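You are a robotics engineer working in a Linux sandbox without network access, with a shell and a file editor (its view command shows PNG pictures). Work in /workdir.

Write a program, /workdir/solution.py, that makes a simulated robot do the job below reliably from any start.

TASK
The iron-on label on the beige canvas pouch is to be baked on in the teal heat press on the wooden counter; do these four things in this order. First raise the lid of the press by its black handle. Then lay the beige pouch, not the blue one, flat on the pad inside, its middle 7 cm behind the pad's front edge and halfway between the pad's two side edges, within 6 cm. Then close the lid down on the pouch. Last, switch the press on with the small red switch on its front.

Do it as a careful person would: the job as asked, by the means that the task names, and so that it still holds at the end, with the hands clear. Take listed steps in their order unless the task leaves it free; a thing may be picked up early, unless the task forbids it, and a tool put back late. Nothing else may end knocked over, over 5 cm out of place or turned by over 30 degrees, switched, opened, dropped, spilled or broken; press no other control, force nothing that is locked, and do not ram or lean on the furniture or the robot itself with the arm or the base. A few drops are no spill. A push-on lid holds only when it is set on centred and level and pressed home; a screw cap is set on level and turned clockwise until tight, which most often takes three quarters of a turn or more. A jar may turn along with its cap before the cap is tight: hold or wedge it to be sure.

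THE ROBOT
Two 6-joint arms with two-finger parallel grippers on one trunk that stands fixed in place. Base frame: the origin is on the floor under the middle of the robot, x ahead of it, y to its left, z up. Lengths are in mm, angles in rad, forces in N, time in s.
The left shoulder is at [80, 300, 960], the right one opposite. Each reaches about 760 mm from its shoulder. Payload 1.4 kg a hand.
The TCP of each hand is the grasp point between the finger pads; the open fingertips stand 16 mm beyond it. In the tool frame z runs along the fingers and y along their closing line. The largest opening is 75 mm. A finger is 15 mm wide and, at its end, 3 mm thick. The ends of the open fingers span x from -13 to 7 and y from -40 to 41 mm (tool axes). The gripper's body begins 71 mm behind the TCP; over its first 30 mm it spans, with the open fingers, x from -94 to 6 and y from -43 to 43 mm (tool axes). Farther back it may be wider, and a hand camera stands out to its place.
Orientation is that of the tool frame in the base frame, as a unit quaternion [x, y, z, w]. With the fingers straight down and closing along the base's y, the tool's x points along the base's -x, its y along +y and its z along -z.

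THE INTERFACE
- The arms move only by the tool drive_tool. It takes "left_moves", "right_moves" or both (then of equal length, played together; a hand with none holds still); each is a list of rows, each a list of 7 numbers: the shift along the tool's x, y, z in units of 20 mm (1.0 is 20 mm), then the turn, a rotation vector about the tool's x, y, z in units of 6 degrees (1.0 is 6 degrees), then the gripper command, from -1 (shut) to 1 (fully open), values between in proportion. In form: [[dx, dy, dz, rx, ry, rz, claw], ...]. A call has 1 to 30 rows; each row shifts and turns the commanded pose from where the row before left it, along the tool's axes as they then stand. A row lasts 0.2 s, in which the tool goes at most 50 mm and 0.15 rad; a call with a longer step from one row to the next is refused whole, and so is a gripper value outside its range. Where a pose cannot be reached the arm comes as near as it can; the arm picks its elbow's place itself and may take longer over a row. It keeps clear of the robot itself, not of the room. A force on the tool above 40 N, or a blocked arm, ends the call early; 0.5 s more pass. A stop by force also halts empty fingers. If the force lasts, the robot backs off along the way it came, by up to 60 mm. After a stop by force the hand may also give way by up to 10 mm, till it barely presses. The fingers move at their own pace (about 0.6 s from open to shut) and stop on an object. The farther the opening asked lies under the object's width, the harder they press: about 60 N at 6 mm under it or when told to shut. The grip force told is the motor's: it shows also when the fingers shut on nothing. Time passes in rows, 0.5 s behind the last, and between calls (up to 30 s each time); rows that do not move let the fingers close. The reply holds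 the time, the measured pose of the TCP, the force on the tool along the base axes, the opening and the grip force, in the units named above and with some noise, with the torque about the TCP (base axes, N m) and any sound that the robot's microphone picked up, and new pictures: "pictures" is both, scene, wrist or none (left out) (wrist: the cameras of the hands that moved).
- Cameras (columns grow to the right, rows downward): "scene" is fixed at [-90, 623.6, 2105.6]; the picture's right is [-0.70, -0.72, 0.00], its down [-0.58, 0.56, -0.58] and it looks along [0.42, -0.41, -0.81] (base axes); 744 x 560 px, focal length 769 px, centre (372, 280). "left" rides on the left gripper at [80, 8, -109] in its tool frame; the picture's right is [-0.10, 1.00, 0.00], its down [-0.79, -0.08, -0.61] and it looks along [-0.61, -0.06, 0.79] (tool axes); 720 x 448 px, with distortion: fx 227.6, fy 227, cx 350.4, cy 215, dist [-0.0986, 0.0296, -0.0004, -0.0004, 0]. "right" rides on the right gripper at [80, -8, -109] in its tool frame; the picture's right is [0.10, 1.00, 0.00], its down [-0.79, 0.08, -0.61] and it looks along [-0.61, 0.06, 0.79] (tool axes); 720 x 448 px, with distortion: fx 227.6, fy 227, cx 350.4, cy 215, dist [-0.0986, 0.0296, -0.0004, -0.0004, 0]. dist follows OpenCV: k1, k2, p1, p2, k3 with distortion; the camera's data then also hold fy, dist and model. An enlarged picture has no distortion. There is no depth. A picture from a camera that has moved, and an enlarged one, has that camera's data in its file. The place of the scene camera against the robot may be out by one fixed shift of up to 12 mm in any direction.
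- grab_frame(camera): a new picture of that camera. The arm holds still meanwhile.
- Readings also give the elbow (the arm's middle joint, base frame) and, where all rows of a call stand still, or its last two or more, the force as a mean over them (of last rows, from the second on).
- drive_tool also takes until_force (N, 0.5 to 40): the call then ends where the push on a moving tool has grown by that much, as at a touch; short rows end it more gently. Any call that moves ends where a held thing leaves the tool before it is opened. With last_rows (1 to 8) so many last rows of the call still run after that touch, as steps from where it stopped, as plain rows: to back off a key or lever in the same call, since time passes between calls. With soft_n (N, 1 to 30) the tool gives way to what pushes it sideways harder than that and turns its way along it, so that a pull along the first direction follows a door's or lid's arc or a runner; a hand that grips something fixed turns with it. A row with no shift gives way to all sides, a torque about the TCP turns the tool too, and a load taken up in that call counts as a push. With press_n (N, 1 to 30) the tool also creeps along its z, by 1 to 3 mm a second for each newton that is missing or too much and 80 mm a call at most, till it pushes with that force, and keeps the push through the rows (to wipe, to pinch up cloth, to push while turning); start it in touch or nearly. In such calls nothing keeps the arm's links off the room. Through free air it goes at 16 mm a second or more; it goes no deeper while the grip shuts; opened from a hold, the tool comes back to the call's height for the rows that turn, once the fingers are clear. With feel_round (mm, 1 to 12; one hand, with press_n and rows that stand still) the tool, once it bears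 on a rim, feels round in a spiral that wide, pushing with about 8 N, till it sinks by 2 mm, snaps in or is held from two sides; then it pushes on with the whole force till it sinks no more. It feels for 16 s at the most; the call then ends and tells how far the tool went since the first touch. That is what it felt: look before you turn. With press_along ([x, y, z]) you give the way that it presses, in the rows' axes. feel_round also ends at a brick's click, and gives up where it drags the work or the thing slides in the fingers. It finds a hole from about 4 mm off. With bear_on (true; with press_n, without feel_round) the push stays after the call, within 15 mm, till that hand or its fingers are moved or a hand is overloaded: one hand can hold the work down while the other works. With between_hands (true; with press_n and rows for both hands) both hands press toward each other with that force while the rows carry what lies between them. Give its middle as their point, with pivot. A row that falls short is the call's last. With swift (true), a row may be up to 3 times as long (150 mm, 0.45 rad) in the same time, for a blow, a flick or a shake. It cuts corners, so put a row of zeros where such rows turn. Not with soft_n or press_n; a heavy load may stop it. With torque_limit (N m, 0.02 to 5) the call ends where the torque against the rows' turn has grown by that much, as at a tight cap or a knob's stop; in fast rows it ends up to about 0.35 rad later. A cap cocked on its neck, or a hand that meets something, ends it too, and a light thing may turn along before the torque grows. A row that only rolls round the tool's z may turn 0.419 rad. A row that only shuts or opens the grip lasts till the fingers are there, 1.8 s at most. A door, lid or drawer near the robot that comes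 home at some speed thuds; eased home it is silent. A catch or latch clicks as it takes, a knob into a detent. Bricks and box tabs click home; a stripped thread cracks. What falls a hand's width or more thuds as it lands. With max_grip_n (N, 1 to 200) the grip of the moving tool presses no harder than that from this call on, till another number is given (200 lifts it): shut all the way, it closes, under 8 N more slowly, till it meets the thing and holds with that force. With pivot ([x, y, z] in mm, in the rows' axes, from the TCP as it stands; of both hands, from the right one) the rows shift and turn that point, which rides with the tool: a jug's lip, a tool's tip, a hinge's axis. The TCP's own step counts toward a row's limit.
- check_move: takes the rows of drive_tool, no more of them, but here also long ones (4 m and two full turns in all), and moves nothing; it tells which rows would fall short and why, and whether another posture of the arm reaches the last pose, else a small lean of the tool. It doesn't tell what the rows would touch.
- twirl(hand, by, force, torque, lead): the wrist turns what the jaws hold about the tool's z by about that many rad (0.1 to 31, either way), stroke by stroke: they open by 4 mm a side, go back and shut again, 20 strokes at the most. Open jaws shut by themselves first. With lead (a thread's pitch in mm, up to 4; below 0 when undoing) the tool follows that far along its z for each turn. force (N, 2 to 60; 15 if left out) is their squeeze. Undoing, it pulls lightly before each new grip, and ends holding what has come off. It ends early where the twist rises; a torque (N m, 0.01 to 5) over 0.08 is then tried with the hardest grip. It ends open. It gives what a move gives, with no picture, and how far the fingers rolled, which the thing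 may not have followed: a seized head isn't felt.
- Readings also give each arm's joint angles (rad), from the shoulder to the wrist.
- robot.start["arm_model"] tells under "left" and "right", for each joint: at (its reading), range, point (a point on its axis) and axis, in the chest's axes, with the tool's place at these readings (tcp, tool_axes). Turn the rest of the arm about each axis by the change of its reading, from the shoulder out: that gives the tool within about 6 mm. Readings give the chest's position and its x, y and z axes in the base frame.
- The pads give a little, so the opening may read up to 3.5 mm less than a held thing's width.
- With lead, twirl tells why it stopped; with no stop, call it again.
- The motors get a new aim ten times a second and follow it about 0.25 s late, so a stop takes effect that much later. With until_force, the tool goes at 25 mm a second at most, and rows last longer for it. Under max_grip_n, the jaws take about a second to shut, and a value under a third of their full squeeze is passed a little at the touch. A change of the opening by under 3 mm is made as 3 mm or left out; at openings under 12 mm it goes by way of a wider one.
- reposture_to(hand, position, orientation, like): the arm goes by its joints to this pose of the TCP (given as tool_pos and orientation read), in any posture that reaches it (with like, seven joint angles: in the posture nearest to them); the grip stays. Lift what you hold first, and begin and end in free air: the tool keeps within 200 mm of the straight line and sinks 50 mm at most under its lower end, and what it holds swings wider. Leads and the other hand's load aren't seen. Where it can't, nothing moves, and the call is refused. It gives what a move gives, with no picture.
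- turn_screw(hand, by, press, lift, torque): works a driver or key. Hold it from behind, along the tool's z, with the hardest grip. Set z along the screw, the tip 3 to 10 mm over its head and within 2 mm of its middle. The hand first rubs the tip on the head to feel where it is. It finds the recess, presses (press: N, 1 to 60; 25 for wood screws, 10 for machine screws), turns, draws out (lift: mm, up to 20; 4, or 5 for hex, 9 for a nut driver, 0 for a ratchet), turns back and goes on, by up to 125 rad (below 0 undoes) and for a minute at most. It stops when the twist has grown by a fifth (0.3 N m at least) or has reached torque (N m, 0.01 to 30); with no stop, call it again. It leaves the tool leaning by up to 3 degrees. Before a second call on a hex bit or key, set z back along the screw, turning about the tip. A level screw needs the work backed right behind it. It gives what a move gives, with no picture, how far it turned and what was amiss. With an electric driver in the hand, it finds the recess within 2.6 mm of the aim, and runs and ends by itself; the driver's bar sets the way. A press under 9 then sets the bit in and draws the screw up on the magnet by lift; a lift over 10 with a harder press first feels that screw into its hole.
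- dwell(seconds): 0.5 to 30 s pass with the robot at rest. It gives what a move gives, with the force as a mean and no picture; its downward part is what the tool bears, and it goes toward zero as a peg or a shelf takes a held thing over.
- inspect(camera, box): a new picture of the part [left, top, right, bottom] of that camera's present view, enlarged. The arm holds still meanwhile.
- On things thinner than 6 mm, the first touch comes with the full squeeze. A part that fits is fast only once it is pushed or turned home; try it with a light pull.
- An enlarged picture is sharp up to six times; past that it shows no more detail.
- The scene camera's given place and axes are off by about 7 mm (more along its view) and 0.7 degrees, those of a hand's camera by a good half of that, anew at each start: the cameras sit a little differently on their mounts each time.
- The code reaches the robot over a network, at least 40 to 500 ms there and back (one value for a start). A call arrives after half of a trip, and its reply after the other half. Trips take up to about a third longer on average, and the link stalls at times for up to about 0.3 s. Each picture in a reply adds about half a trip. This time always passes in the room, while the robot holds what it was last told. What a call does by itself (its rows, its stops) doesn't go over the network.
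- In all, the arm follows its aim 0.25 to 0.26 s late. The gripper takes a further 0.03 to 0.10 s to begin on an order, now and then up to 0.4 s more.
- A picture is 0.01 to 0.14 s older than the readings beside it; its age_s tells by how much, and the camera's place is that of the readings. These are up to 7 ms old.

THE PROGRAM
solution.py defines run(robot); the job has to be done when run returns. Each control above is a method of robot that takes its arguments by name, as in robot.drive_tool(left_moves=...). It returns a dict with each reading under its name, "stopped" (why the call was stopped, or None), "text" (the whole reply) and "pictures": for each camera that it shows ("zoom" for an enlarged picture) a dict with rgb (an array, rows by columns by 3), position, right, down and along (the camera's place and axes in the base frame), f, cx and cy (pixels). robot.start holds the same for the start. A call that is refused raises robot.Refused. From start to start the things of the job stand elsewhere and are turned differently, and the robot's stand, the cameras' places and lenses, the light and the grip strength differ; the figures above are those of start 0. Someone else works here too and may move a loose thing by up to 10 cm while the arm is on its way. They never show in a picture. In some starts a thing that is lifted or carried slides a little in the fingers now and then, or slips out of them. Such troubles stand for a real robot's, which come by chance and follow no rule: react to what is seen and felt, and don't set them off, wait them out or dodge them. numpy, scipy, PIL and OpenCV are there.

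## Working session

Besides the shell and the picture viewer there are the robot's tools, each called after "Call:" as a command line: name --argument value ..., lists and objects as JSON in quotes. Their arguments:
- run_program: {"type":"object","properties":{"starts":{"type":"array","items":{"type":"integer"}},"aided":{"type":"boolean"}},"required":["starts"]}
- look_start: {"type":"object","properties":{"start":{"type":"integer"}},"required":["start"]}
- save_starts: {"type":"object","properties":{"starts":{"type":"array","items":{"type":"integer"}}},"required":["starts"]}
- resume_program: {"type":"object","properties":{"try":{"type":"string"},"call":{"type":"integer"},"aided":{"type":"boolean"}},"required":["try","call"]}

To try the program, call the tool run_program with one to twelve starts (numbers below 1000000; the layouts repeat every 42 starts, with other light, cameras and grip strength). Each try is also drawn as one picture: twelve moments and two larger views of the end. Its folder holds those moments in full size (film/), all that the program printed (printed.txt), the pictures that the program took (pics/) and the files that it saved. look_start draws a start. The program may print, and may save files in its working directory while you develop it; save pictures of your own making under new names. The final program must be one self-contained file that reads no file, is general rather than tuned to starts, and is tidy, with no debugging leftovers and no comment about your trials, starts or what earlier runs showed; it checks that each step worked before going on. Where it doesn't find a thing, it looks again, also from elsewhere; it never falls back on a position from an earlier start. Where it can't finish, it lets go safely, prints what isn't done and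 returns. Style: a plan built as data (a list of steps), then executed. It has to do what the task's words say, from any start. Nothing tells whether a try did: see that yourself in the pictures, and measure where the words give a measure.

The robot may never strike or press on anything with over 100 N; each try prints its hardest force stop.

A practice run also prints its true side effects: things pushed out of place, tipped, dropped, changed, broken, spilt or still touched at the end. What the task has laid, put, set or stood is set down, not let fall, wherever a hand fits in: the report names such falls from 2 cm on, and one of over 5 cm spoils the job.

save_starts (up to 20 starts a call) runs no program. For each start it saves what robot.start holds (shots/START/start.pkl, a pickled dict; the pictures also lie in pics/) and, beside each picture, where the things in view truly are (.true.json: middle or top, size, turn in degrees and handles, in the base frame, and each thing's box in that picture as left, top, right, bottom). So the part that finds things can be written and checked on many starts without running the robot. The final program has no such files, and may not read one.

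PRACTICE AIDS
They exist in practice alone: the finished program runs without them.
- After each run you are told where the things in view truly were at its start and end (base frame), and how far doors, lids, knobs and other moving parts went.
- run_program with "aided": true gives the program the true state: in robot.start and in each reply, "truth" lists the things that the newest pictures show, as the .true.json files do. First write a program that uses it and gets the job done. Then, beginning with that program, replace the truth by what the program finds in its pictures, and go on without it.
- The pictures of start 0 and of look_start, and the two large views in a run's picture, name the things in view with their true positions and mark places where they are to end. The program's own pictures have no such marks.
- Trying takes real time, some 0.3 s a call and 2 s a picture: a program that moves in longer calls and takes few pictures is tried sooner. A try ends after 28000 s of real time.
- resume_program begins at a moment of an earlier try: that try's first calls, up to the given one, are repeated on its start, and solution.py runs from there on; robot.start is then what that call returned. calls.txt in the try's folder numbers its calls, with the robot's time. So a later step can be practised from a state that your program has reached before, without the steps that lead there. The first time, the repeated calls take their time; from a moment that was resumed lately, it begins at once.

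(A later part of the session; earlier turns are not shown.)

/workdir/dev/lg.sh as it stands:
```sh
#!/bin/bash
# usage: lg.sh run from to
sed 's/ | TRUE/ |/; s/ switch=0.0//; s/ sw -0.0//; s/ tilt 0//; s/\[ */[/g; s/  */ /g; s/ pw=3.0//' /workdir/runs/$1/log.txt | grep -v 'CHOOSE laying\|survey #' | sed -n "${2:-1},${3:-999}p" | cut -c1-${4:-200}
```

```bash
cd /workdir; dev/lg.sh 018_start4 1 150 230 | sed 's/| lid.*//' | cut -c1-175
```

```text
===== raise the lid
CHOOSE handle 2.54 (left -1 0 10 -20 0) base 1.24 margin 0.31 cpu 1.2
 #4 r t=8 foll/travel p [-290.7 -728.7 239.3] err [0.2 1.8 2. ] [-0. -0.6 0.3] w 74.9 F [4. -1. 4.] lead [-0.1 -0.3 0.4 -0.4 0.3 0.1] m 0.93 
 #5 l t=15 foll/travel p [-116.3 0.4 186.4] err [-1.6 0.4 2.4] [-0.1 -0.4 0.2] w 56.0 F [3. 2. 1.] lead [0. -0.1 0.4 -0.7 -0.1 0.2] m 0.31 
LOOK #7 left d [-30.4 -2.9 13. -3.8 -2.3 1.7] tot [-30.4 -2.9 13. ] [-3.8 -2.3 1.7] good 104/150 label 0/0 lid=-0.0 pu=88.3 pv=-294.9 pyaw=81.6 
CHOOSE handle 2.17 (left -1 0 0 -20 0) base 1.47 margin 0.24 cpu 1.2
 #8 l t=20 foll/reach p [-70.2 -0.1 169.4] err [0.8 -0.1 -0.4] [0.1 -0. 0. ] w 56.0 F [-2. 0. 4.] lead [-0.3 0.5 -0.3 -0.5 -0.3 -0.2] m 0.41 
LOOK #10 left d [-0.5 2.6 2.5 -0.8 0.7 -1.6] tot [-30.9 -0.3 15.5] [-4.6 -1.5 0.2] good 114/171 label 0/0 lid=-0.4 pu=88.3 pv=-294.9 pyaw=81.6 
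 #11 l t=23 foll/reach p [-25.9 1.7 165.4] err [0.3 1.7 -2.2] [-0.2 -0.1 0.1] w 56.0 F [-4. 1. 0.] lead [-0. 0.3 -0.7 0.2 0.3 -0.4] m 0.42 
 #12 l t=27 grip/swing_ p [-24.8 2.5 168.1] err [0. 0. 0.] [0. 0. 0.] w 19.2 F [-3. 1. 0.] lead [-0. 0.3 -0.4 0.3 0.2 0. ] m 0.42 
 #13 l t=30 push/swing_ p [-22.9 3.9 176.4] err [1.9 1.5 8.3] [-0.2 2.4 0.2] w 19.2 F [-13. 0. -17.] lead [-0.9 -4. -5.8 -14.6 2.5 4.4] m 0.55 
 #14 ['stopped in row 16 (left hand): the arm was blocked; the commanded pose is now the measured one']
 #14 l t=34 push/swing_ p [-10. 2.4 237.9] err [12.9 -1.6 61.5] [0.2 -4.6 0.2] w 19.2 F [-3. -0. 0.] lead [0. 0. 0. 0. 0. 0.] m 0.58 
 #15 l t=38 foll/lead_t p [52.5 2.8 357.4] err [-2.9 0.4 -11.4] [0.4 2.8 -1. ] w 18.6 F [-11. -1. -5.] lead [-0. 0.9 -2.6 -3.4 1.4 0.2] m 0.59 
 #16 l t=42 foll/lead_t p [163.3 2.2 463.4] err [-3.7 -0.6 -0. ] [0.5 0.6 -0.8] w 17.9 F [-3. -2. -2.] lead [-0.3 2.2 -2.4 -0.4 1.8 0.1] m 0.28 
 #17 l t=43 push/swing_ p [163. 1.8 463.2] err [-0.3 -0.4 -0.2] [0.1 -0.1 -0.4] w 17.9 F [2. -3. 2.] lead [-0.2 1.7 -1.3 0.5 0.8 0.2] m 0.28 
 #17 l t=43 let_/swing_ p [163. 1.8 463.2] err [0. 0. 0.] [0. 0. 0.] w 17.9 F [2. -3. 2.] lead [-0.2 1.7 -1.3 0.5 0.8 0.2] m 0.28 
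 #18 l t=44 grip/let_go p [164. 12.1 465.8] err [0. 0. 0.] [0. 0. 0.] w 55.7 F [-3. -1. -1.] lead [0.5 1.7 -1.2 0.7 0.2 -1.6] m 0.28 
 #19 l t=46 let_/swing_ p [86.5 18.5 452.1] err [-7.1 6.4 12. ] [-1.3 -1.9 0.4] w 55.7 F [7. -0. 2.] lead [0.8 0.3 -0.4 1.3 0.2 -1.7] m 0.55 
LOOK #21 left d [-6.1 7.7 9.3 0.5 0.4 -2.6] tot [-37. 7.4 24.8] [-4.2 -1. -2.4] good 65/97 label 0/0 lid=52.7 pu=88.3 pv=-294.9 pyaw=81.6 
===== lay the beige pouch on the pad
CHOOSE pinch_from 10.84 ((-37.6 -300.0 3.0) right -1 -15 8 0) base 9.39 margin 0.28 cpu 1.8
CHOOSE stroke 1.28 (right -1 0 55) base 0.06 margin 0.51 cpu 0.1
 #22 l t=56 foll/travel p [-319.4 339. 250.9] err [-3.9 -1.8 -11.3] [-2.2 -1.7 0.5] w 55.7 F [3. 0. 1.] lead [2.2 0.4 -2.3 2. 2.9 -1.8] m 0.91 
 #23 r t=62 foll/travel p [20. -295.8 154.3] err [-1.7 2. 1.3] [0.1 0.3 0.2] w 0.0 F [-3. -2. -1.] lead [-0. 0.6 0.3 -0.4 0.3 -0.3] m 0.49 
LOOK #25 right d [-14.1 -3.2 6.8 -4.5 0.5 4.9] tot [-14.1 -3.2 6.8] [-4.5 0.5 4.9] good 177/183 label 40/40 lid=51.7 pu=88.2 pv=-296.1 pyaw=81.5 
CHOOSE stroke 0.08 (right -1 0 55) base 0.06 margin 0.42 cpu 0.0
 #26 r t=65 foll/reach p [76.7 -294.8 52.9] err [-2.3 4.4 1.8] [-0. -0. 0.6] w 0.0 F [-10. -5. -2.] lead [-0.6 1.1 -0.7 -0.6 -0.3 0.4] m 0.37 
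LOOK #28 right d [-2.1 2.6 -1.4 -0.6 -0.2 0.3] tot [-16.2 -0.6 5.4] [-5.1 0.4 5.1] good 140/146 label 22/22 lid=51.5 pu=38.7 pv=-266.5 pyaw=81.2 
!!! lay the beige pouch on the pad: the pouch has been moved; looking again
 #29 r t=73 foll/travel p [-306.7 -730.1 247.1] err [0.4 1. 4.4] [-0.1 -0.3 0.5] w 0.0 F [2. 0. 3.] lead [-0.3 -0.7 1.2 -1. 0.3 0.6] m 0.93 
CHOOSE pinch_from 10.02 ((-36.9 -275.6 3.0) right -1 -15 4 15) base 7.46 margin 0.17 cpu 1.5
CHOOSE stroke 1.30 (right -1 0 45) base 0.06 margin 0.94 cpu 0.1
 #31 r t=82 foll/travel p [-43.6 -261.6 143. ] err [-0. 5.8 3. ] [1. -0.6 0.2] w 0.0 F [-6. -7. -4.] lead [-0.2 0.9 -0.2 -0.3 0.5 -0.6] m 0.98 
LOOK #33 right d [2.1 -2.4 2. -0.6 0. -1.3] tot [-14.2 -3. 7.4] [-5.7 0.5 3.9] good 207/226 label 40/40 lid=51.4 pu=38.9 pv=-264.2 pyaw=80.9 
CHOOSE stroke 0.07 (right -1 0 45) base 0.06 margin 0.97 cpu 0.0
 #34 r t=85 foll/reach p [25. -264.8 50. ] err [-2.6 2.4 0.7] [-0.2 0.2 0.4] w 0.0 F [-3. -2. 2.] lead [-0.6 1.2 -0.7 -0.8 -0.3 -0.4] m 0.92 
LOOK #36 right d [-2.2 1.6 -1.9 -0.2 -0.4 0.4] tot [-16.4 -1.3 5.4] [-5.8 0.1 4.3] good 157/167 label 29/29 lid=51.3 pu=38.7 pv=-265.8 pyaw=81.1 
 #37 r t=88 foll/reach p [26. -267.2 28.2] err [-1.5 1.6 -1.1] [0.1 0.1 0.2] w 0.0 F [-3. -1. 1.] lead [-0.6 1.2 0.1 -0.6 -0.2 0.1] m 0.95 
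 #38 r t=95 foll/slide_ p [-50.7 -276.7 46. ] err [-2.5 1.8 1.7] [0.4 0.1 0.4] w 0.0 F [-0. -1. -2.] lead [-0.1 -0.2 -1. 0.4 0.7 0. ] m 1.10 
 #39 r t=96 foll/slide_ p [-120.9 -278.4 143.7] err [-1.9 0.2 3.6] [0.2 0. 0.3] w 0.0 F [-2. -3. -2.] lead [0.1 -0.1 -0.4 -0.1 0.8 0.4] m 1.00 
LOOK #41 right d [3.4 -3. 1.9 0.1 -0.2 -0.3] tot [-13. -4.4 7.3] [-5.7 -0.1 3.9] good 195/212 label 40/40 lid=51.2 pu=-31.5 pv=-272.9 pyaw=81.3 
CHOOSE pinch_from 6.49 (None right -1 -15 4 0) base 4.39 margin 0.21 cpu 1.0
CHOOSE pinch 6.49 (right -1 -15 4 0) base 4.39 margin 0.21 cpu 0.3
 #42 r t=104 foll/travel p [-145. -261.5 137.4] err [-2.7 -0.2 0.8] [-0.3 0.4 0.2] w 40.0 F [-1. 0. 3.] lead [-0.1 1.5 0.2 -2. 0.6 -0.9] m 0.21 
LOOK #44 right d [-2.7 0.5 4.8 -1.3 1.3 -3.6] tot [-15.6 -3.9 12.1] [-7. 1.5 0.4] good 121/149 label 40/40 lid=51.4 pu=-31.1 pv=-273.6 pyaw=81.3 
CHOOSE pinch 6.03 (right -1 -15 4 0) base 4.51 margin 0.26 cpu 0.3
 #45 r t=107 foll/reach p [-144.5 -261.8 78.4] err [-4. 0.6 -3.1] [-1. 0.5 0.3] w 40.0 F [-1. 2. 3.] lead [-0.8 1.4 -0. -1.3 -0.5 -0.6] m 0.26 
LOOK #47 right d [0.3 1.5 -2. 0.1 -0.3 0.1] tot [-15.4 -2.4 10. ] [-6.9 1.2 0.5] good 101/153 label 23/28 lid=51.6 pu=-30.3 pv=-273.6 pyaw=81.3 
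 #48 r t=111 foll/reach p [-142.2 -263.3 4.5] err [-2.5 -0.6 -1.5] [0.1 0. 0.1] w 40.0 F [-1. -1. -1.] lead [-0.7 1.4 -1. -0.5 -0.3 -0.1] m 0.27 
 #49 r t=112 foll/reach p [-140.8 -260.8 5.2] err [-1.1 1.9 -0.8] [-0.4 0.1 0.2] w 40.0 F [-1. -3. -1.] lead [-0.7 0.8 -0.7 -0. -0.4 -0.2] m 0.27 
 #50 r t=114 foll/reach p [-100. -271.6 5.8] err [-1.2 2. 2.8] [0.1 0. 0.3] w 40.0 F [-3. -2. 3.] lead [-0.7 1.3 -0.9 -0.7 -0.4 -0.3] m 0.30 
 #51 r t=115 foll/reach p [-99.5 -271.6 3.9] err [-0.7 2.1 0.9] [0.1 -0.1 0.2] w 40.0 F [-2. 0. 2.] lead [-0.6 1.3 -0.9 -0.8 -0.1 -0.4] m 0.30 
 #52 r t=116 foll/reach p [-102.4 -275.2 15. ] err [-3.5 -1.6 1.4] [-1. 0.6 0.1] w 40.0 F [-1. 0. -0.] lead [-0.6 0.1 -0.5 -0.4 -0. -0.2] m 0.34 
 #53 r t=118 foll/reach p [-100.1 -272.8 15.8] err [-1.3 0.8 2.2] [0.1 0.1 0.2] w 40.0 F [-2. -2. 2.] lead [-0.6 1.6 -1. -1.1 -0.2 -0.3] m 0.34 
 #54 r t=119 foll/reach p [-99.9 -272. 14.3] err [-1.1 1.6 0.7] [0.2 0.1 -0.1] w 40.0 F [-2. -2. 3.] lead [-0.6 1.8 -0.9 -1.7 0.1 -0.8] m 0.34 
 #55 r t=120 grip/carry_ p [-99.9 -272.1 13.3] err [0. 0. 0.] [0. 0. 0.] w 4.2 F [-2. -2. 2.] lead [-0.6 1.5 -0.8 -1.7 0. -0.5] m 0.34 
 #56 r t=123 foll/carry_ p [-40.5 -272.3 126.3] err [-1.7 1.3 -0.3] [-0.6 0.9 0.3] w 3.8 F [-1. -0. -4.] lead [-0.6 -0.3 -0.7 -1.1 -0.1 -0.8] m 0.48 
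 #57 r t=127 foll/reach p [1.3 -26.1 115.9] err [-4.7 2.1 -0.1] [-0.4 0.5 0.2] w 3.8 F [-6. -12. 1.] lead [-0.2 1.5 -1.9 -0. -0.4 -0.8] m 0.41 
LOOK #59 right d [-0.8 1.8 -7.4 0.3 -2. -0.8] tot [-16.2 -0.6 2.6] [-6.7 -0.7 -0.4] good 112/154 label 0/0 lid=51.1 
 #60 r t=129 foll/reach p [1.5 -26.7 103.2] err [-4.5 1.5 -12.8] [-1.4 1. 0.1] w 3.8 F [8. 13. -5.] lead [-0.6 -1.1 -0.7 0.2 -0.6 0.2] m 0.46 
 #61 r t=131 foll/reach p [3.2 -25.5 117.8] err [-2.8 2.7 1.8] [-0.1 0.3 0.6] w 3.8 F [1. 3. -3.] lead [-0.6 -0.4 -1.1 -0.9 -0.3 -0.4] m 0.44 
 #62 r t=132 foll/reach p [3.5 -26. 118.7] err [-2.5 2.2 2.7] [0.1 0.1 0.4] w 3.8 F [2. 4. -1.] lead [-0.7 1.3 -1.3 -1.1 0.4 -0.5] m 0.44 
 #63 r t=134 foll/reach p [3.6 -26.2 116.4] err [-2.4 2. 0.4] [-0.2 0.2 0.3] w 3.8 F [-3. -4. 1.] lead [-0.7 1.5 -1.3 -1. 0.4 -0.5] m 0.44 
 #64 r t=136 foll/reach p [3.2 -27.1 78.3] err [-2.8 1.1 0.3] [0. 0.1 0.2] w 3.8 F [-3. -5. 4.] lead [-0.7 2. -1.3 -0.5 0.4 -0.1] m 0.45 
 #65 r t=137 let_/carry_ p [3.4 -26.8 78.3] err [-2.6 1.4 0.3] [-0.1 0.1 0.1] w 3.8 F [-7. -12. 4.] lead [-0.7 2. -1.5 0.5 0.1 -0.3] m 0.44 
 #66 r t=138 grip/let_go p [3.7 -26.6 78.2] err [0. 0. 0.] [0. 0. 0.] w 33.9 F [-6. -8. 2.] lead [-0.7 1.9 -1.3 0.1 0.1 -0.3] m 0.44 
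 #67 r t=140 let_/carry_ p [-88.7 -40.4 81.8] err [-3.7 1.8 -0.4] [0.1 0.1 0.3] w 33.9 F [3. 6. -2.] lead [-0.2 -0.6 0.2 -0.3 0.2 -0. ] m 0.60 
 #68 r t=142 foll/carry_ p [-89.3 -41.8 173.8] err [-0.6 -1.4 2. ] [-0.1 -0. 0.1] w 33.9 F [0. -0. -3.] lead [-0.2 -0.3 -1.1 0.6 0.4 -0.1] m 0.60 
LOOK #70 right d [0.7 0.2 0.1 -0.5 -0.3 0. ] tot [-15.4 -0.5 2.7] [-7.1 -1.1 -0.4] good 219/301 label 30/40 lid=51.4 pu=65.2 pv=3.5 pyaw=106.9 pw=78.0 
CHOOSE stroke 1.26 (left 1 0 45) base 0.06 margin 0.70 cpu 0.0
 #72 r t=152 foll/travel p [-306.6 -729.3 242.4] err [-0.3 1.7 2.4] [-0.5 -0.2 0.6] w 33.9 F [2. -1. 2.] lead [-0.1 -0.3 0.4 0.7 0.3 0.5] m 0.93 
 #73 l t=157 foll/travel p [-15. 6.4 226.6] err [1.9 -0.1 11.6] [-1.3 -1.8 0.1] w 0.0 F [-7. 4. -2.] lead [0.6 1.9 -0.8 1.8 1. -0.6] m 0.78 
LOOK #75 left d [4.7 -0.6 -17. -0.1 -0.2 5.8] tot [-32.3 6.8 7.8] [-4.2 -1.5 3.4] good 221/264 label 40/40 lid=51.5 pu=66.0 pv=4.8 pyaw=107.0 pw=78.0 
CHOOSE stroke 0.08 (left 1 0 45) base 0.06 margin 0.63 cpu 0.0
 #76 l t=161 foll/reach p [60.1 7.6 129.8] err [5.4 -0.1 5.5] [-1. -1.4 0.3] w 0.0 F [-9. 3. -2.] lead [0. 1.4 0.3 0.4 0.1 -1. ] m 0.65 
 #77 l t=162 foll/reach p [59.3 6.7 136.4] err [4.6 -1. 12.1] [-1.2 -1.9 0.3] w 0.0 F [4. -1. -0.] lead [0.3 -0.2 1.3 1.1 0.7 -1. ] m 0.65 
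 #78 l t=164 foll/reach p [55.4 8.2 128.9] err [0.7 0.4 4.6] [-0.7 -0.5 0.3] w 0.0 F [-1. 0. 0.] lead [0.4 1.2 1.2 1. 0.9 -1. ] m 0.65 
LOOK #80 left d [0.2 0.8 0.3 0.2 0.1 0. ] tot [-32.1 7.6 8.1] [-4. -1.4 3.4] good 144/177 label 29/29 lid=51.5 pu=65.6 pv=4.4 pyaw=106.9 pw=78.0 
 #81 l t=167 foll/reach p [58.1 6.6 110. ] err [3.8 -0.8 5.7] [-0.8 -1.2 0.1] w 0.0 F [-0. 0. 2.] lead [0.5 1.3 1.5 0.3 0.9 -0.8] m 0.65 
 #82 l t=169 foll/reach p [57.3 7. 108.3] err [2.9 -0.4 4. ] [-0.6 -0.8 0.2] w 0.0 F [-1. 0. 1.] lead [0.5 0.9 1.4 0.9 0.9 -0.8] m 0.65 
 #83 l t=170 foll/reach p [56.7 6.7 107.8] err [2.3 -0.7 3.5] [-0.4 -0.7 0.1] w 0.0 F [0. 1. 1.] lead [0.4 0.9 1.3 1.3 0.8 -0.8] m 0.65 
 #84 l t=171 foll/reach p [56.4 8. 107. ] err [2. 0.6 2.7] [-0.4 -0.5 0.2] w 0.0 F [-3. 1. -1.] lead [0.3 1. 1.3 1.1 0.8 -0.7] m 0.64 
 #85 l t=177 foll/slide_ p [94. 3.2 132.8] err [5.3 0.2 13.5] [-1.5 -2. 0. ] w 0.0 F [-3. 1. -3.] lead [0.2 -0.2 0.5 1.2 0.7 -0.8] m 0.64 
 #86 l t=179 foll/slide_ p [18.2 7.7 226.1] err [0.2 4.7 11. ] [-1.2 -1.7 0.8] w 0.0 F [0. 1. -1.] lead [0.7 0.6 -0.9 1.8 1. -0.3] m 0.68 
LOOK #88 left d [0.2 1.4 -0.8 0.1 0.2 0. ] tot [-32. 8.9 7.3] [-3.9 -1.2 3.4] good 227/275 label 40/40 lid=51.2 pu=103.2 pv=-2.6 pyaw=106.3 pw=78.0 
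===== close the lid
CHOOSE handle 2.82 (left 1 -15 0 -20 0) base 1.58 margin 0.31 cpu 0.7
 #89 l t=186 foll/travel p [66.8 30.4 444. ] err [-6. 9.4 11.1] [-1.8 -1.9 0.5] w 56.6 F [-3. 1. -0.] lead [0.6 1.7 -1.2 1.7 -0.4 -1.9] m 0.41 
LOOK #91 left d [2.3 -2.5 1.2 -0.2 1.2 -4.9] tot [-29.6 6.4 8.5] [-4.1 0.2 -1.5] good 126/140 label 0/0 lid=51.0 pu=102.9 pv=-4.1 pyaw=106.5 pw=78.0 
CHOOSE handle 1.65 (left 1 -15 0 -20 0) base 1.58 margin 0.31 cpu 0.5
 #92 l t=190 foll/reach p [111.1 16.3 454.3] err [-2. 7. 7.4] [-1.4 -1. 0.5] w 56.6 F [-7. 2. -3.] lead [0.9 1.8 -0.7 1.6 0. -1.7] m 0.36 
 #93 l t=192 foll/reach p [112.4 14.5 450.3] err [-0.6 5.2 3.4] [-1.1 -0.7 0. ] w 56.6 F [0. 0. 1.] lead [0.9 1.5 0.4 1.9 -0.1 -1.6] m 0.36 
 #94 l t=193 foll/reach p [112.8 15.6 449.8] err [-0.2 6.3 2.9] [-1.3 -0.6 0.4] w 56.6 F [-3. 0. -2.] lead [0.9 1.4 -0.6 1.9 0. -1.7] m 0.36 
 #95 l t=195 foll/reach p [112.5 15.1 450.5] err [-0.5 5.8 3.6] [-1.3 -0.7 0.2] w 56.6 F [1. 0. -1.] lead [0.9 0.6 -0.7 1.9 -0.3 -1.7] m 0.36 
LOOK #97 left d [0.7 3.3 -0.7 -0. -0.2 0.3] tot [-28.9 9.7 7.7] [-4.1 -0. -1.2] good 110/131 label 0/0 lid=51.0 pu=102.9 pv=-4.1 pyaw=106.4 pw=78.0 
 #98 l t=198 foll/reach p [146.7 6. 475.4] err [-7.2 8.4 14.2] [-1.5 -1.7 0.6] w 56.6 F [-8. 2. -5.] lead [0.9 2.2 -1.4 2.3 0. -1.5] m 0.36 
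 #99 l t=201 foll/reach p [151.6 3.1 470.1] err [-2.4 5.4 8.9] [-1.1 -1. -0. ] w 56.6 F [-13. 3. -6.] lead [0.9 1.7 -0.2 1.3 0. -1.5] m 0.36 
 #100 l t=203 foll/reach p [153. 4. 465.3] err [-1. 6.3 4.1] [-1. -0.4 0.3] w 56.6 F [0. -0. -1.] lead [0.9 1.3 0.5 1.4 0.1 -1.3] m 0.35 
 #101 l t=204 foll/reach p [154.3 2.4 461.1] err [0.3 4.7 -0.1] [-1. -0.1 -0.1] w 56.6 F [-4. 1. -2.] lead [0.9 1.4 -0.2 1.7 0. -1.5] m 0.36 
 #102 l t=208 grip/swing_ p [154.5 2.3 460.1] err [0. 0. 0.] [0. 0. 0.] w 19.8 F [-4. 1. -0.] lead [0.9 1.4 -0.1 1.3 -0.1 -1.2] m 0.35 
 #103 l t=212 foll/lead_t p [41.7 4.8 354.3] err [-1.8 2.5 5.4] [-0.6 -1.6 0.1] w 19.8 F [6. -1. 2.] lead [0.6 0.1 1.1 2.7 0.7 0.8] m 0.37 
 #104 l t=216 foll/lead_t p [-16.1 6.7 241.3] err [-1.4 2. 14.8] [-0.4 -4.2 0.8] w 20.2 F [-1. 0. 2.] lead [0.3 1.5 1.4 6. 0.3 2.4] m 0.38 
 #105 l t=221 foll/lead_t p [-29. 6.6 194.4] err [0. -0.1 21. ] [-0.8 -5.3 0.7] w 20.2 F [-3. 0. 5.] lead [0.1 1.4 1.9 6.7 -0.1 2.8] m 0.34 
 #106 ['heard: click']
 #106 l t=225 push/swing_ p [-33.1 6. 166.4] err [-4.1 -0.6 -28. ] [0.3 2.3 -0.4] w 20.2 F [-2. 0. 7.] lead [-0. 1.6 2.7 7.3 -0. 3.1] m 0.29 
 #107 l t=226 push/swing_ p [-32.3 7. 168.5] err [0.8 1. 2.1] [0.3 -0.7 0.2] w 20.2 F [-2. 0. 4.] lead [-0. 0.7 1.1 1.5 -0.2 0.6] m 0.27 
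 #107 l t=226 let_/swing_ p [-32.3 7. 168.5] err [0. 0. 0.] [0. 0. 0.] w 20.2 F [-2. 0. 4.] lead [-0. 0.7 1.1 1.5 -0.2 0.6] m 0.27 
 #108 l t=227 grip/let_go p [-32.3 7.1 167.8] err [0. 0. 0.] [0. 0. 0.] w 56.0 F [-1. -1. 2.] lead [-0. 0.7 1.1 1.5 -0.3 -0.4] m 0.27 
 #109 l t=229 let_/swing_ p [-103.8 28.7 173.9] err [0.9 2.1 6.1] [-1.3 -1.8 0.6] w 56.0 F [5. -1. -1.] lead [0.4 -1.8 1.2 2.6 0. -0.8] m 0.15 
LOOK #111 left d [-0.3 -4.8 -2.8 -0.3 -0.9 1.3] tot [-29.2 4.9 4.9] [-4.5 -0.9 0. ] good 120/179 label 0/0 lid=-0.1 
===== switch the press on
CHOOSE shovel 2.92 (left 1 0 26) base 0.44 margin 0.78 cpu 0.1
 #112 l t=236 foll/travel p [-69.1 -119.3 88.9] err [6.9 -2.3 10.5] [-1.7 -1.8 0.3] w 64.0 F [-6. 4. 0.] lead [0.2 0.9 0.3 1.1 0.4 0. ] m 0.82 
LOOK #114 left d [-0.9 -2.1 -6.3 -1.2 -3.4 1.1] tot [-30.1 2.8 -1.4] [-5.7 -4.3 1. ] good 145/176 label 0/0 lid=-0.4 
CHOOSE shovel 1.77 (left 1 0 26) base 0.44 margin 0.78 cpu 0.1
 #115 l t=240 foll/reach p [-31.4 -118.6 61.7] err [6.6 -1.6 10.2] [-1.3 -1.2 0.4] w 64.0 F [-6. 6. 1.] lead [0.1 1.2 0.7 1.1 -0.1 -0.3] m 0.82 
 #116 l t=242 foll/reach p [-34. -117.5 56.9] err [4. -0.5 5.4] [-0.5 -0.5 0.1] w 64.0 F [-0. 1. 1.] lead [0.4 1.4 1.6 0.8 0.5 -0.2] m 0.81 
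 #117 l t=244 foll/reach p [-33.8 -118.4 56.7] err [4.2 -1.4 5.2] [-0.9 -0.9 0.5] w 64.0 F [0. 1. 1.] lead [0.5 1.3 1.8 0.3 0.3 0. ] m 0.82 
 #118 l t=245 foll/reach p [-34.5 -118.7 56. ] err [3.5 -1.7 4.5] [-0.7 -1. 0.2] w 64.0 F [4. -3. -1.] lead [0.5 0.1 1.6 1.1 -0.4 -0.3] m 0.82 
LOOK #120 left d [1.9 2.5 6.3 0.9 3.6 1.4] tot [-28.2 5.4 4.9] [-4.7 -0.8 2.5] good 141/160 label 0/0 lid=0.0 
 #121 l t=248 foll/reach p [-32.7 -120.1 52.3] err [5.3 -3.1 8.9] [-1.3 -1.3 0.2] w 64.0 F [1. 0. 3.] lead [0.5 1. 2. 0.1 -0.2 -0.4] m 0.78 
 #122 l t=250 foll/reach p [-33.2 -117.3 51.2] err [4.8 -0.3 7.8] [-0.5 -1. 0.3] w 64.0 F [0. -1. 0.] lead [0.5 1. 1.9 0.7 0.1 -0.2] m 0.77 
 #123 l t=252 foll/reach p [-34.2 -119. 49.6] err [3.8 -2. 6.2] [-1. -0.8 0. ] w 64.0 F [0. 0. 1.] lead [0.5 1. 1.9 0.6 -0. 0. ] m 0.78 
 #124 l t=253 foll/reach p [-33.7 -118.3 50.5] err [4.3 -1.3 7.1] [-0.8 -0.9 0.2] w 64.0 F [1. 0. 2.] lead [0.4 1. 1.9 0.7 0.4 -0.3] m 0.77 
 #125 l t=255 foll/reach p [-19.5 -123. 56.6] err [-13.4 -6. 13.2] [1.9 0.9 0.3] w 64.3 F [-21. 5. 10.] lead [-2.2 3.5 -0.2 -4.4 -2.6 -0.9] m 0.75 
 #126 l t=258 foll/reach p [-19.5 -123.2 56.3] err [-13.4 -6.2 12.9] [2.2 0.8 0.4] w 64.0 F [-21. 3. 12.] lead [-2.5 3.9 0.8 -5.9 -3.3 -0.9] m 0.75 
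 #127 l t=260 foll/reach p [-19.7 -123.3 56.2] err [-13.6 -6.3 12.8] [2.5 0.6 0.4] w 64.0 F [-20. 0. 12.] lead [-2.6 3.8 1.1 -5.5 -3.6 -0.5] m 0.74 
 #128 l t=263 foll/reach p [-19.8 -123.3 56.1] err [-13.7 -6.3 12.7] [2.6 0.3 0.5] w 64.0 F [-20. 1. 12.] lead [-2.7 3.6 1. -4.8 -4. -0.1] m 0.74 
 #129 l t=266 foll/flip_s p [-18.5 -123.2 58.3] err [-12.4 -6.2 0.9] [2.8 1.7 0.5] w 64.3 F [-17. 1. 2.] lead [-2.5 0.5 -0.2 -6.4 -2.3 -1.1] m 0.75 
 #129 l t=266 let_/flip_s p [-18.5 -123.2 58.3] err [0. 0. 0.] [0. 0. 0.] w 64.3 F [-17. 1. 2.] lead [-2.5 0.5 -0.2 -6.4 -2.3 -1.1] m 0.75 
 #130 l t=267 grip/let_go p [-18.5 -123.3 58.2] err [0. 0. 0.] [0. 0. 0.] w 64.3 F [-17. 1. 2.] lead [-2.5 0.5 -0.1 -6.5 -2.3 -1.1] m 0.75 
 #131 l t=269 let_/flip_s p [-81. -125.5 70.9] err [7.5 -2.2 12.7] [-1.7 -1.8 0.5] w 64.0 F [0. 1. -1.] lead [0.7 -0.2 1.7 0.8 0.4 0.4] m 0.81 
LOOK #133 left d [0.3 -0.4 -1.3 -0.3 -0.5 -0.6] tot [-27.8 5. 3.6] [-5. -1.2 1.9] good 143/164 label 0/0 lid=-0.1 
CHOOSE shovel 2.03 (left 1 10 26) base 0.69 margin 0.66 cpu 0.1
 #134 l t=272 foll/travel p [-71.3 -132.3 90.3] err [5.9 -3.3 11.8] [-1.3 -1.6 0.1] w 64.0 F [-2. 2. 2.] lead [0.6 1.3 0.6 1.6 0.4 0.9] m 0.66 
LOOK #136 left d [-0.1 -0.7 -7.2 -0.4 -4.1 -0. ] tot [-27.9 4.3 -3.6] [-5.4 -5.3 1.7] good 142/168 label 0/0 lid=-0.5 
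CHOOSE shovel 2.03 (left 1 10 26) base 0.69 margin 0.70 cpu 0.1
 #137 l t=275 foll/reach p [-32.9 -123.2 60.3] err [7. -0.7 8.8] [-1. -1.2 0.5] w 64.0 F [-4. 4. 1.] lead [0.2 1.2 0.9 1.3 -0.4 -0.1] m 0.75 
 #138 l t=277 foll/reach p [-36.1 -123.2 56.6] err [3.8 -0.8 5.1] [-0.5 -0.4 0.1] w 64.0 F [-3. 2. 1.] lead [0.4 0.8 2. 0.5 -0.2 0.2] m 0.75 
 #139 l t=279 foll/reach p [-34.9 -124.7 58. ] err [5. -2.3 6.5] [-1.2 -1. 0.2] w 64.0 F [-1. 2. 1.] lead [0.5 0.8 2. -0.1 0.4 -0.2] m 0.75 
 #140 l t=281 foll/reach p [-35. -124.5 58.4] err [4.9 -2.1 6.9] [-0.8 -0.9 0.1] w 64.0 F [1. -1. 0.] lead [0.5 0.8 2.3 0.4 0.4 -0.1] m 0.75 
LOOK #142 left d [-1. -0.2 6.1 0.4 2.9 0.3] tot [-28.9 4.1 2.5] [-5. -2.4 2.1] good 129/159 label 0/0 lid=0.0 
 #143 l t=283 foll/reach p [-34. -125.6 55.1] err [5.9 -3.1 11.6] [-1.1 -1.3 0.1] w 64.0 F [1. 1. 4.] lead [0.6 1.3 2.3 -0.5 0.6 -0. ] m 0.74 
 #144 l t=285 foll/reach p [-34. -124.3 51. ] err [5.9 -1.8 7.5] [-1. -1.4 0.5] w 64.0 F [-1. 0. 2.] lead [0.6 1.3 2.1 0.3 0.4 0.4] m 0.73 
 #145 l t=287 foll/reach p [-34.5 -124.9 50.3] err [5.4 -2.4 6.8] [-1.2 -1. 0.4] w 64.0 F [-1. 0. 2.] lead [0.6 0.6 2.3 0.7 -0.3 0.1] m 0.73 
 #146 l t=289 foll/reach p [-35. -124.4 49.1] err [4.9 -1.9 5.6] [-0.6 -0.6 0.1] w 64.0 F [3. -2. -1.] lead [0.6 -0. 2.1 0.5 0.2 -0.2] m 0.74 
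 #147 l t=291 foll/reach p [-4.9 -126.4 63.5] err [3.4 -9.5 20. ] [-1.3 -1.8 -0.3] w 64.0 F [-9. 1. 5.] lead [-0.8 1.9 1.7 -1.1 -0.7 -0.4] m 0.77 
 #148 l t=294 foll/reach p [-3.7 -123.2 63.9] err [4.6 -6.4 20.4] [-0.3 -2.5 0.5] w 64.0 F [-4. -2. 7.] lead [-0.9 2.3 2.8 -0.7 -1.9 0.3] m 0.75 
 #149 l t=297 foll/reach p [-3.5 -120.6 63.5] err [4.8 -3.8 20. ] [-0.2 -2.2 1. ] w 63.7 F [-5. -2. 7.] lead [-0.7 2.3 3. -0.1 -2.3 0.8] m 0.75 
```

```bash
cd /workdir; for s in 6 10 5 1; do echo "--- $s"; dev/lg.sh 018_start$s 1 999 230 | sed 's/| lid.*//' | grep -n 'stopped\|travel\|!!!\|=====\|heard' | sed 's/ p \[[^]]*\]//; s/ w .*lead/ lead/' | cut -c1-140 | head -32; done
```

```text
--- 6
1:===== raise the lid
3: #4 r t=9 foll/travel err [-0.1 2.9 1.7] [-0.2 -0.6 0.5] lead [-0.1 0.1 0.1 -0.3 0.3 0.2] m 0.92 
4: #5 l t=16 foll/travel err [-1.2 -0.3 0.8] [0.2 -0.1 -0.2] lead [0.1 -0.4 0.3 -0.5 0.2 0.4] m 0.42 
11: #13 ['stopped in row 12 (left hand): the arm was blocked; the commanded pose is now the measured one']
13: #14 ['stopped in row 14 (left hand): the arm was blocked; the commanded pose is now the measured one']
22:===== lay the beige pouch on the pad
25: #22 l t=59 foll/travel err [-2.2 -7.6 -14. ] [-2.3 -2.5 0.8] lead [1.1 1.5 -3.3 1.8 1.9 -3.1] m 0.88 
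26: #23 r t=65 foll/travel err [-5.6 4.4 -2.3] [-0.1 0.5 0.8] lead [-0.5 1.4 -1.7 0.6 0.5 -0.3] m 0.60 
41: #39 r t=97 foll/travel err [-3.3 2.3 -2.3] [-0.3 0.3 0.4] lead [-0.8 1. -1.1 -0.5 -0.5 -0.2] m 0.64 
55: #54 r t=127 foll/travel err [-1.9 1.7 1.5] [0. -0.6 0.1] lead [-0.7 1.6 -2.1 1.3 0. 0.3] m 0.55 
72: #72 r t=166 foll/travel err [-2.9 2.6 -2.6] [-0.2 0.2 0.4] lead [-0.4 0.7 0.3 -0.7 0.3 -0.5] m 0.29 
100:===== close the lid
102: #104 r t=224 foll/travel err [-1.1 2.7 0.9] [-0.2 -0.1 0.5] lead [-0.3 -0.1 0.2 0.2 0.2 0.5] m 0.92 
103: #105 l t=230 foll/travel err [-3.5 7.9 13. ] [-2.2 -2.2 0.8] lead [0.9 1.6 -0. 1.3 -1.2 -2.1] m 0.43 
118: #121 ['heard: click']
126:===== switch the press on
128: #128 l t=286 foll/travel err [13. -5.2 15.9] [-2.5 -2.8 0.9] lead [0.5 0.2 3.2 1.5 0.2 0.5] m 0.80 
150: #150 l t=335 foll/travel err [10.6 -3.2 14.6] [-1.8 -2.2 0.4] lead [1. -1.3 3.1 1.8 0.2 0.2] m 0.79 
172: #172 l t=384 foll/travel err [10.6 -3.1 17.3] [-2.4 -2.5 0.5] lead [1.2 -0.7 1.8 2.2 -0.2 0.8] m 0.82 
194: #194 l t=430 foll/travel err [9. -0.1 12. ] [-1.3 -1.7 0.4] lead [1.2 -0.8 2.6 1.2 0.7 0.2] m 0.81 
216: #216 l t=477 foll/travel err [12.8 -4.4 20.3] [-2.3 -2.8 0.2] lead [1.2 -0.7 2. 2. -0.1 1.2] m 0.84 
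238: #238 l t=525 foll/travel err [10.3 -2.9 14.6] [-1.8 -1.9 0.2] lead [1.1 -0.6 3.1 1.5 0.7 1.2] m 0.63 
259:===== take the hands away
260: #261 l t=581 foll/travel err [0.5 -2.7 -8.8] [-2.4 -2.6 0.3] lead [1.7 0. -2.7 1.8 3. -2.8] m 0.92 
261:!!! not done: switch the press on, take the hands away
--- 10
1:===== raise the lid
3: #4 r t=9 foll/travel err [0.3 2.2 1.6] [-0.4 -0.5 0.7] lead [-0.3 -0.1 0.1 -0.2 0.2 0.4] m 0.92 
4: #6 l t=20 foll/travel err [-1.3 0.6 -6.3] [0.3 0.7 -0.1] lead [0.1 0.3 -0.1 -0.3 0.3 -0. ] m 0.34 
11: #14 ['stopped in row 12 (left hand): the arm was blocked; the commanded pose is now the measured one']
13: #15 ['stopped in row 14 (left hand): the arm was blocked; the commanded pose is now the measured one']
22:===== lay the beige pouch on the pad
25: #23 l t=64 foll/travel err [-2.3 0.1 -21.5] [-2.6 -2.3 -0.1] lead [2.8 0.3 -4.7 4.1 4.2 -1.8] m 0.86 
26: #24 r t=70 foll/travel err [-3.3 3.6 -3.5] [-0.2 0.7 0.7] lead [-0.3 0.8 -1. 0.3 0.5 -0. ] m 0.75 
32:!!! lay the beige pouch on the pad: the pouch has been moved; looking again
33: #31 r t=84 foll/travel err [0.6 2.3 2.2] [-0.5 0.2 0.7] lead [-0.7 -0.6 0.7 0.1 -0.1 0.8] m 0.93 
36: #33 r t=91 foll/travel err [-4.4 4.7 -5.2] [-0.1 0.5 0.6] lead [-0.4 1. -1.6 -0.2 0.4 -0.2] m 0.76 
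50: #48 r t=123 foll/travel err [0.8 4.5 1. ] [0.4 -0.6 0.5] lead [-0.8 0.8 -1.2 0.5 -0.1 -0.2] m 0.49 
64: #63 r t=155 foll/travel err [-3.2 6.3 -1.7] [0.1 0. 0.9] lead [-0.5 1.2 -2. 1.1 0.4 0.3] m 0.95 
79: #79 r t=187 foll/travel err [-2.8 4.1 -1.8] [-0.1 -0. 0.7] lead [-1. 1.4 -2.6 1.5 -0.3 -0.1] m 0.59 
95: #96 r t=225 foll/travel err [-4.3 3.5 -5.1] [-0.3 0.9 0.4] lead [-0.6 0.9 0.6 -4. 0.1 -3. ] m 0.18 
132:===== close the lid
134: #137 r t=301 foll/travel err [0.6 1.8 0.5] [-0.2 0.1 0.6] lead [-0.6 -0.6 0.4 0.4 0. 0.7] m 0.93 
135: #138 l t=307 foll/travel err [-8.6 13.7 15.4] [-2.5 -2.6 0.5] lead [1.7 2.7 -2.8 2. 1.1 -1.6] m 0.50 
150: #154 ['heard: click']
158:===== switch the press on
160: #162 l t=367 foll/travel err [-2.8 -0.1 -14.3] [-1.6 -3.5 0.7] lead [3.1 0.5 -4.6 3.3 4.3 -1.9] m 0.87 
161: #164 r t=376 foll/travel err [-6.5 2.1 -4. ] [-0.5 0.4 0.9] lead [-0.5 1.1 -1.6 -0. 0.4 -0. ] m 0.74 
180: #183 ['heard: click']
184: #186 r t=410 foll/travel err [-0.1 3. 3.6] [0.8 -0.8 0.7] lead [-0.6 -0.5 -1.4 1.3 0.6 0.4] m 0.69 
203: #205 ['heard: click']
206:===== take the hands away
207: #209 r t=450 foll/travel err [3.4 0.4 1.9] [-0.4 -0.3 0.9] lead [-0.6 -1. 0.6 1.2 0.3 0.8] m 0.94 
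208:!!! all steps are done
--- 5
1:===== raise the lid
3: #4 r t=8 foll/travel err [-1.2 4.1 -0.8] [-0.1 -0.5 -0. ] lead [-0.7 0.4 -0.5 -0.3 -0.6 -0.3] m 0.91 
4: #6 l t=16 foll/travel err [0.2 2.5 0.4] [-0.1 -0. -0.1] lead [0.9 -0.4 0.4 -0.8 1.1 0.2] m 0.30 
13: #16 ['stopped in row 16 (left hand): the arm was blocked; the commanded pose is now the measured one']
22:===== lay the beige pouch on the pad
25: #24 l t=55 foll/travel err [-4.8 -1.1 -18.4] [-2.6 -2. 0.1] lead [3. 0.5 -3.8 3.1 4.1 -1.7] m 0.88 
26: #25 r t=61 foll/travel err [-3.8 3.3 -2.2] [0.1 0.4 0.1] lead [-0.3 0.9 -0.9 0.3 0.3 -0.9] m 0.61 
40: #39 r t=88 foll/travel err [-4.3 5. 3.5] [-0.9 -0.5 -0.1] lead [-0.5 0.6 -0.1 -0.9 -0.6 0.3] m 0.90 
41: #41 l t=97 foll/travel err [5.1 -5. 22.8] [-3. -2.6 0.2] lead [0.6 0.7 0.6 4.4 0.4 3.1] m 0.33 
62:!!! lay the beige pouch on the pad: the pouch is not between the fingers; looking again
65: #66 l t=156 foll/travel err [-1. -2.3 -13.7] [-2.2 -3.1 0.2] lead [1.9 0. -4.6 3.6 3.2 -2.4] m 0.88 
68: #68 r t=164 foll/travel err [-0.4 2.5 -2.2] [0.6 -0. 0.2] lead [0.1 0.7 -0.9 -0.1 0.7 -0.4] m 1.02 
79: #79 r t=186 foll/travel err [0.2 2.1 -2.3] [-0.5 0.5 0. ] lead [0. 0.4 1.1 -1.8 0.3 -0.8] m 0.26 
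105:===== close the lid
107: #109 r t=232 foll/travel err [-0.7 2.1 4.8] [-1. -0.5 0. ] lead [-0.7 -0.6 0.4 0.6 -0.8 0.3] m 0.92 
108: #110 l t=237 foll/travel err [-7.9 7.3 10.2] [-3.1 -2.4 0.2] lead [1. 2.4 -3.4 2.8 0.6 -2.5] m 0.51 
123: #126 ['heard: click']
131:===== switch the press on
133: #134 l t=287 foll/travel err [-0.1 0.5 -25.9] [-4.1 -1.2 0.3] lead [2.2 0.3 -4.8 3.2 4.1 -1.5] m 0.88 
134: #136 r t=295 foll/travel err [-1.5 2.2 -4.6] [-0.6 0.3 0.3] lead [-0. 0.2 -0.3 0.4 0.4 -0. ] m 0.71 
148: #151 ['heard: click']
154:===== take the hands away
155: #157 r t=326 foll/travel err [1.3 2.2 4.8] [-0.8 -0.1 0.2] lead [-1.3 -0.5 0.9 -0.6 -1.4 -0.4] m 0.93 
156:!!! all steps are done
--- 1
1:===== raise the lid
3: #4 r t=9 foll/travel err [1.8 2.2 2.9] [-0.2 -0.4 0.1] lead [-0.9 -0.5 0.8 -0.7 -0.6 -0.1] m 0.93 
4: #5 l t=15 foll/travel err [-1. -1.1 1.8] [-0.1 -0.1 -0.2] lead [0.2 -0.3 0.5 -0.8 -0.1 -0.2] m 0.55 
11: #13 ['stopped in row 12 (left hand): the arm was blocked; the commanded pose is now the measured one']
20:===== lay the beige pouch on the pad
23: #21 l t=54 foll/travel err [-3. -0.9 -8.4] [0.3 0.6 -0.1] lead [-0.4 0.7 -1.8 1. 0.4 -0.4] m 0.70 
39: #39 l t=94 foll/travel err [-2.8 -4.4 3.8] [1.3 0.1 -0.1] lead [-0.9 0. 0.1 0.1 -1.2 0.8] m 0.91 
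40: #40 r t=100 foll/travel err [-0.7 0.5 -2.1] [0.1 0.8 0.2] lead [0.2 0.5 0.1 -0.4 0.8 -0.5] m 0.79 
51: #52 r t=124 foll/travel err [1.2 2. -0.5] [0.1 0.3 0.1] lead [-0.3 0.3 0.4 -1.3 -0.1 -0.4] m 0.80 
64: #66 r t=152 foll/travel err [-0.7 -0.6 -1.6] [0. 0.5 0.3] lead [-0.2 0.8 -0.5 0.1 0.1 -0. ] m 0.70 
76: #78 r t=178 foll/travel err [-1.1 0.6 -1.3] [-0.7 0.9 0.3] lead [0.2 1.2 0.9 -4.3 0.9 -2.2] m 0.21 
98:===== close the lid
100: #104 r t=225 foll/travel err [0.7 2. 2.8] [-0.3 -0.1 0.2] lead [-0.9 -0.5 0.7 0.2 -0.9 0.1] m 0.93 
101: #105 l t=231 foll/travel err [2.3 -3.6 -11.9] [0.8 1. 0.1] lead [-0.3 0.6 -1.7 0.1 -0.2 1.2] m 0.48 
113: #118 ['heard: click']
115: #119 ['stopped in row 16 (left hand): the arm was blocked; the commanded pose is now the measured one']
122:===== switch the press on
124: #125 l t=276 foll/travel err [-3.1 0.9 -7.9] [0.7 1.3 0.1] lead [-0.2 0.4 0.3 -1.2 0.3 0.5] m 0.37 
135: #137 ['heard: click']
141:===== take the hands away
142: #143 l t=308 foll/travel err [-0.6 -2.1 7.3] [1.3 0.6 0.6] lead [-1.3 -0.6 0.6 -0.4 -2.1 -0.1] m 0.92 
143:!!! all steps are done
```

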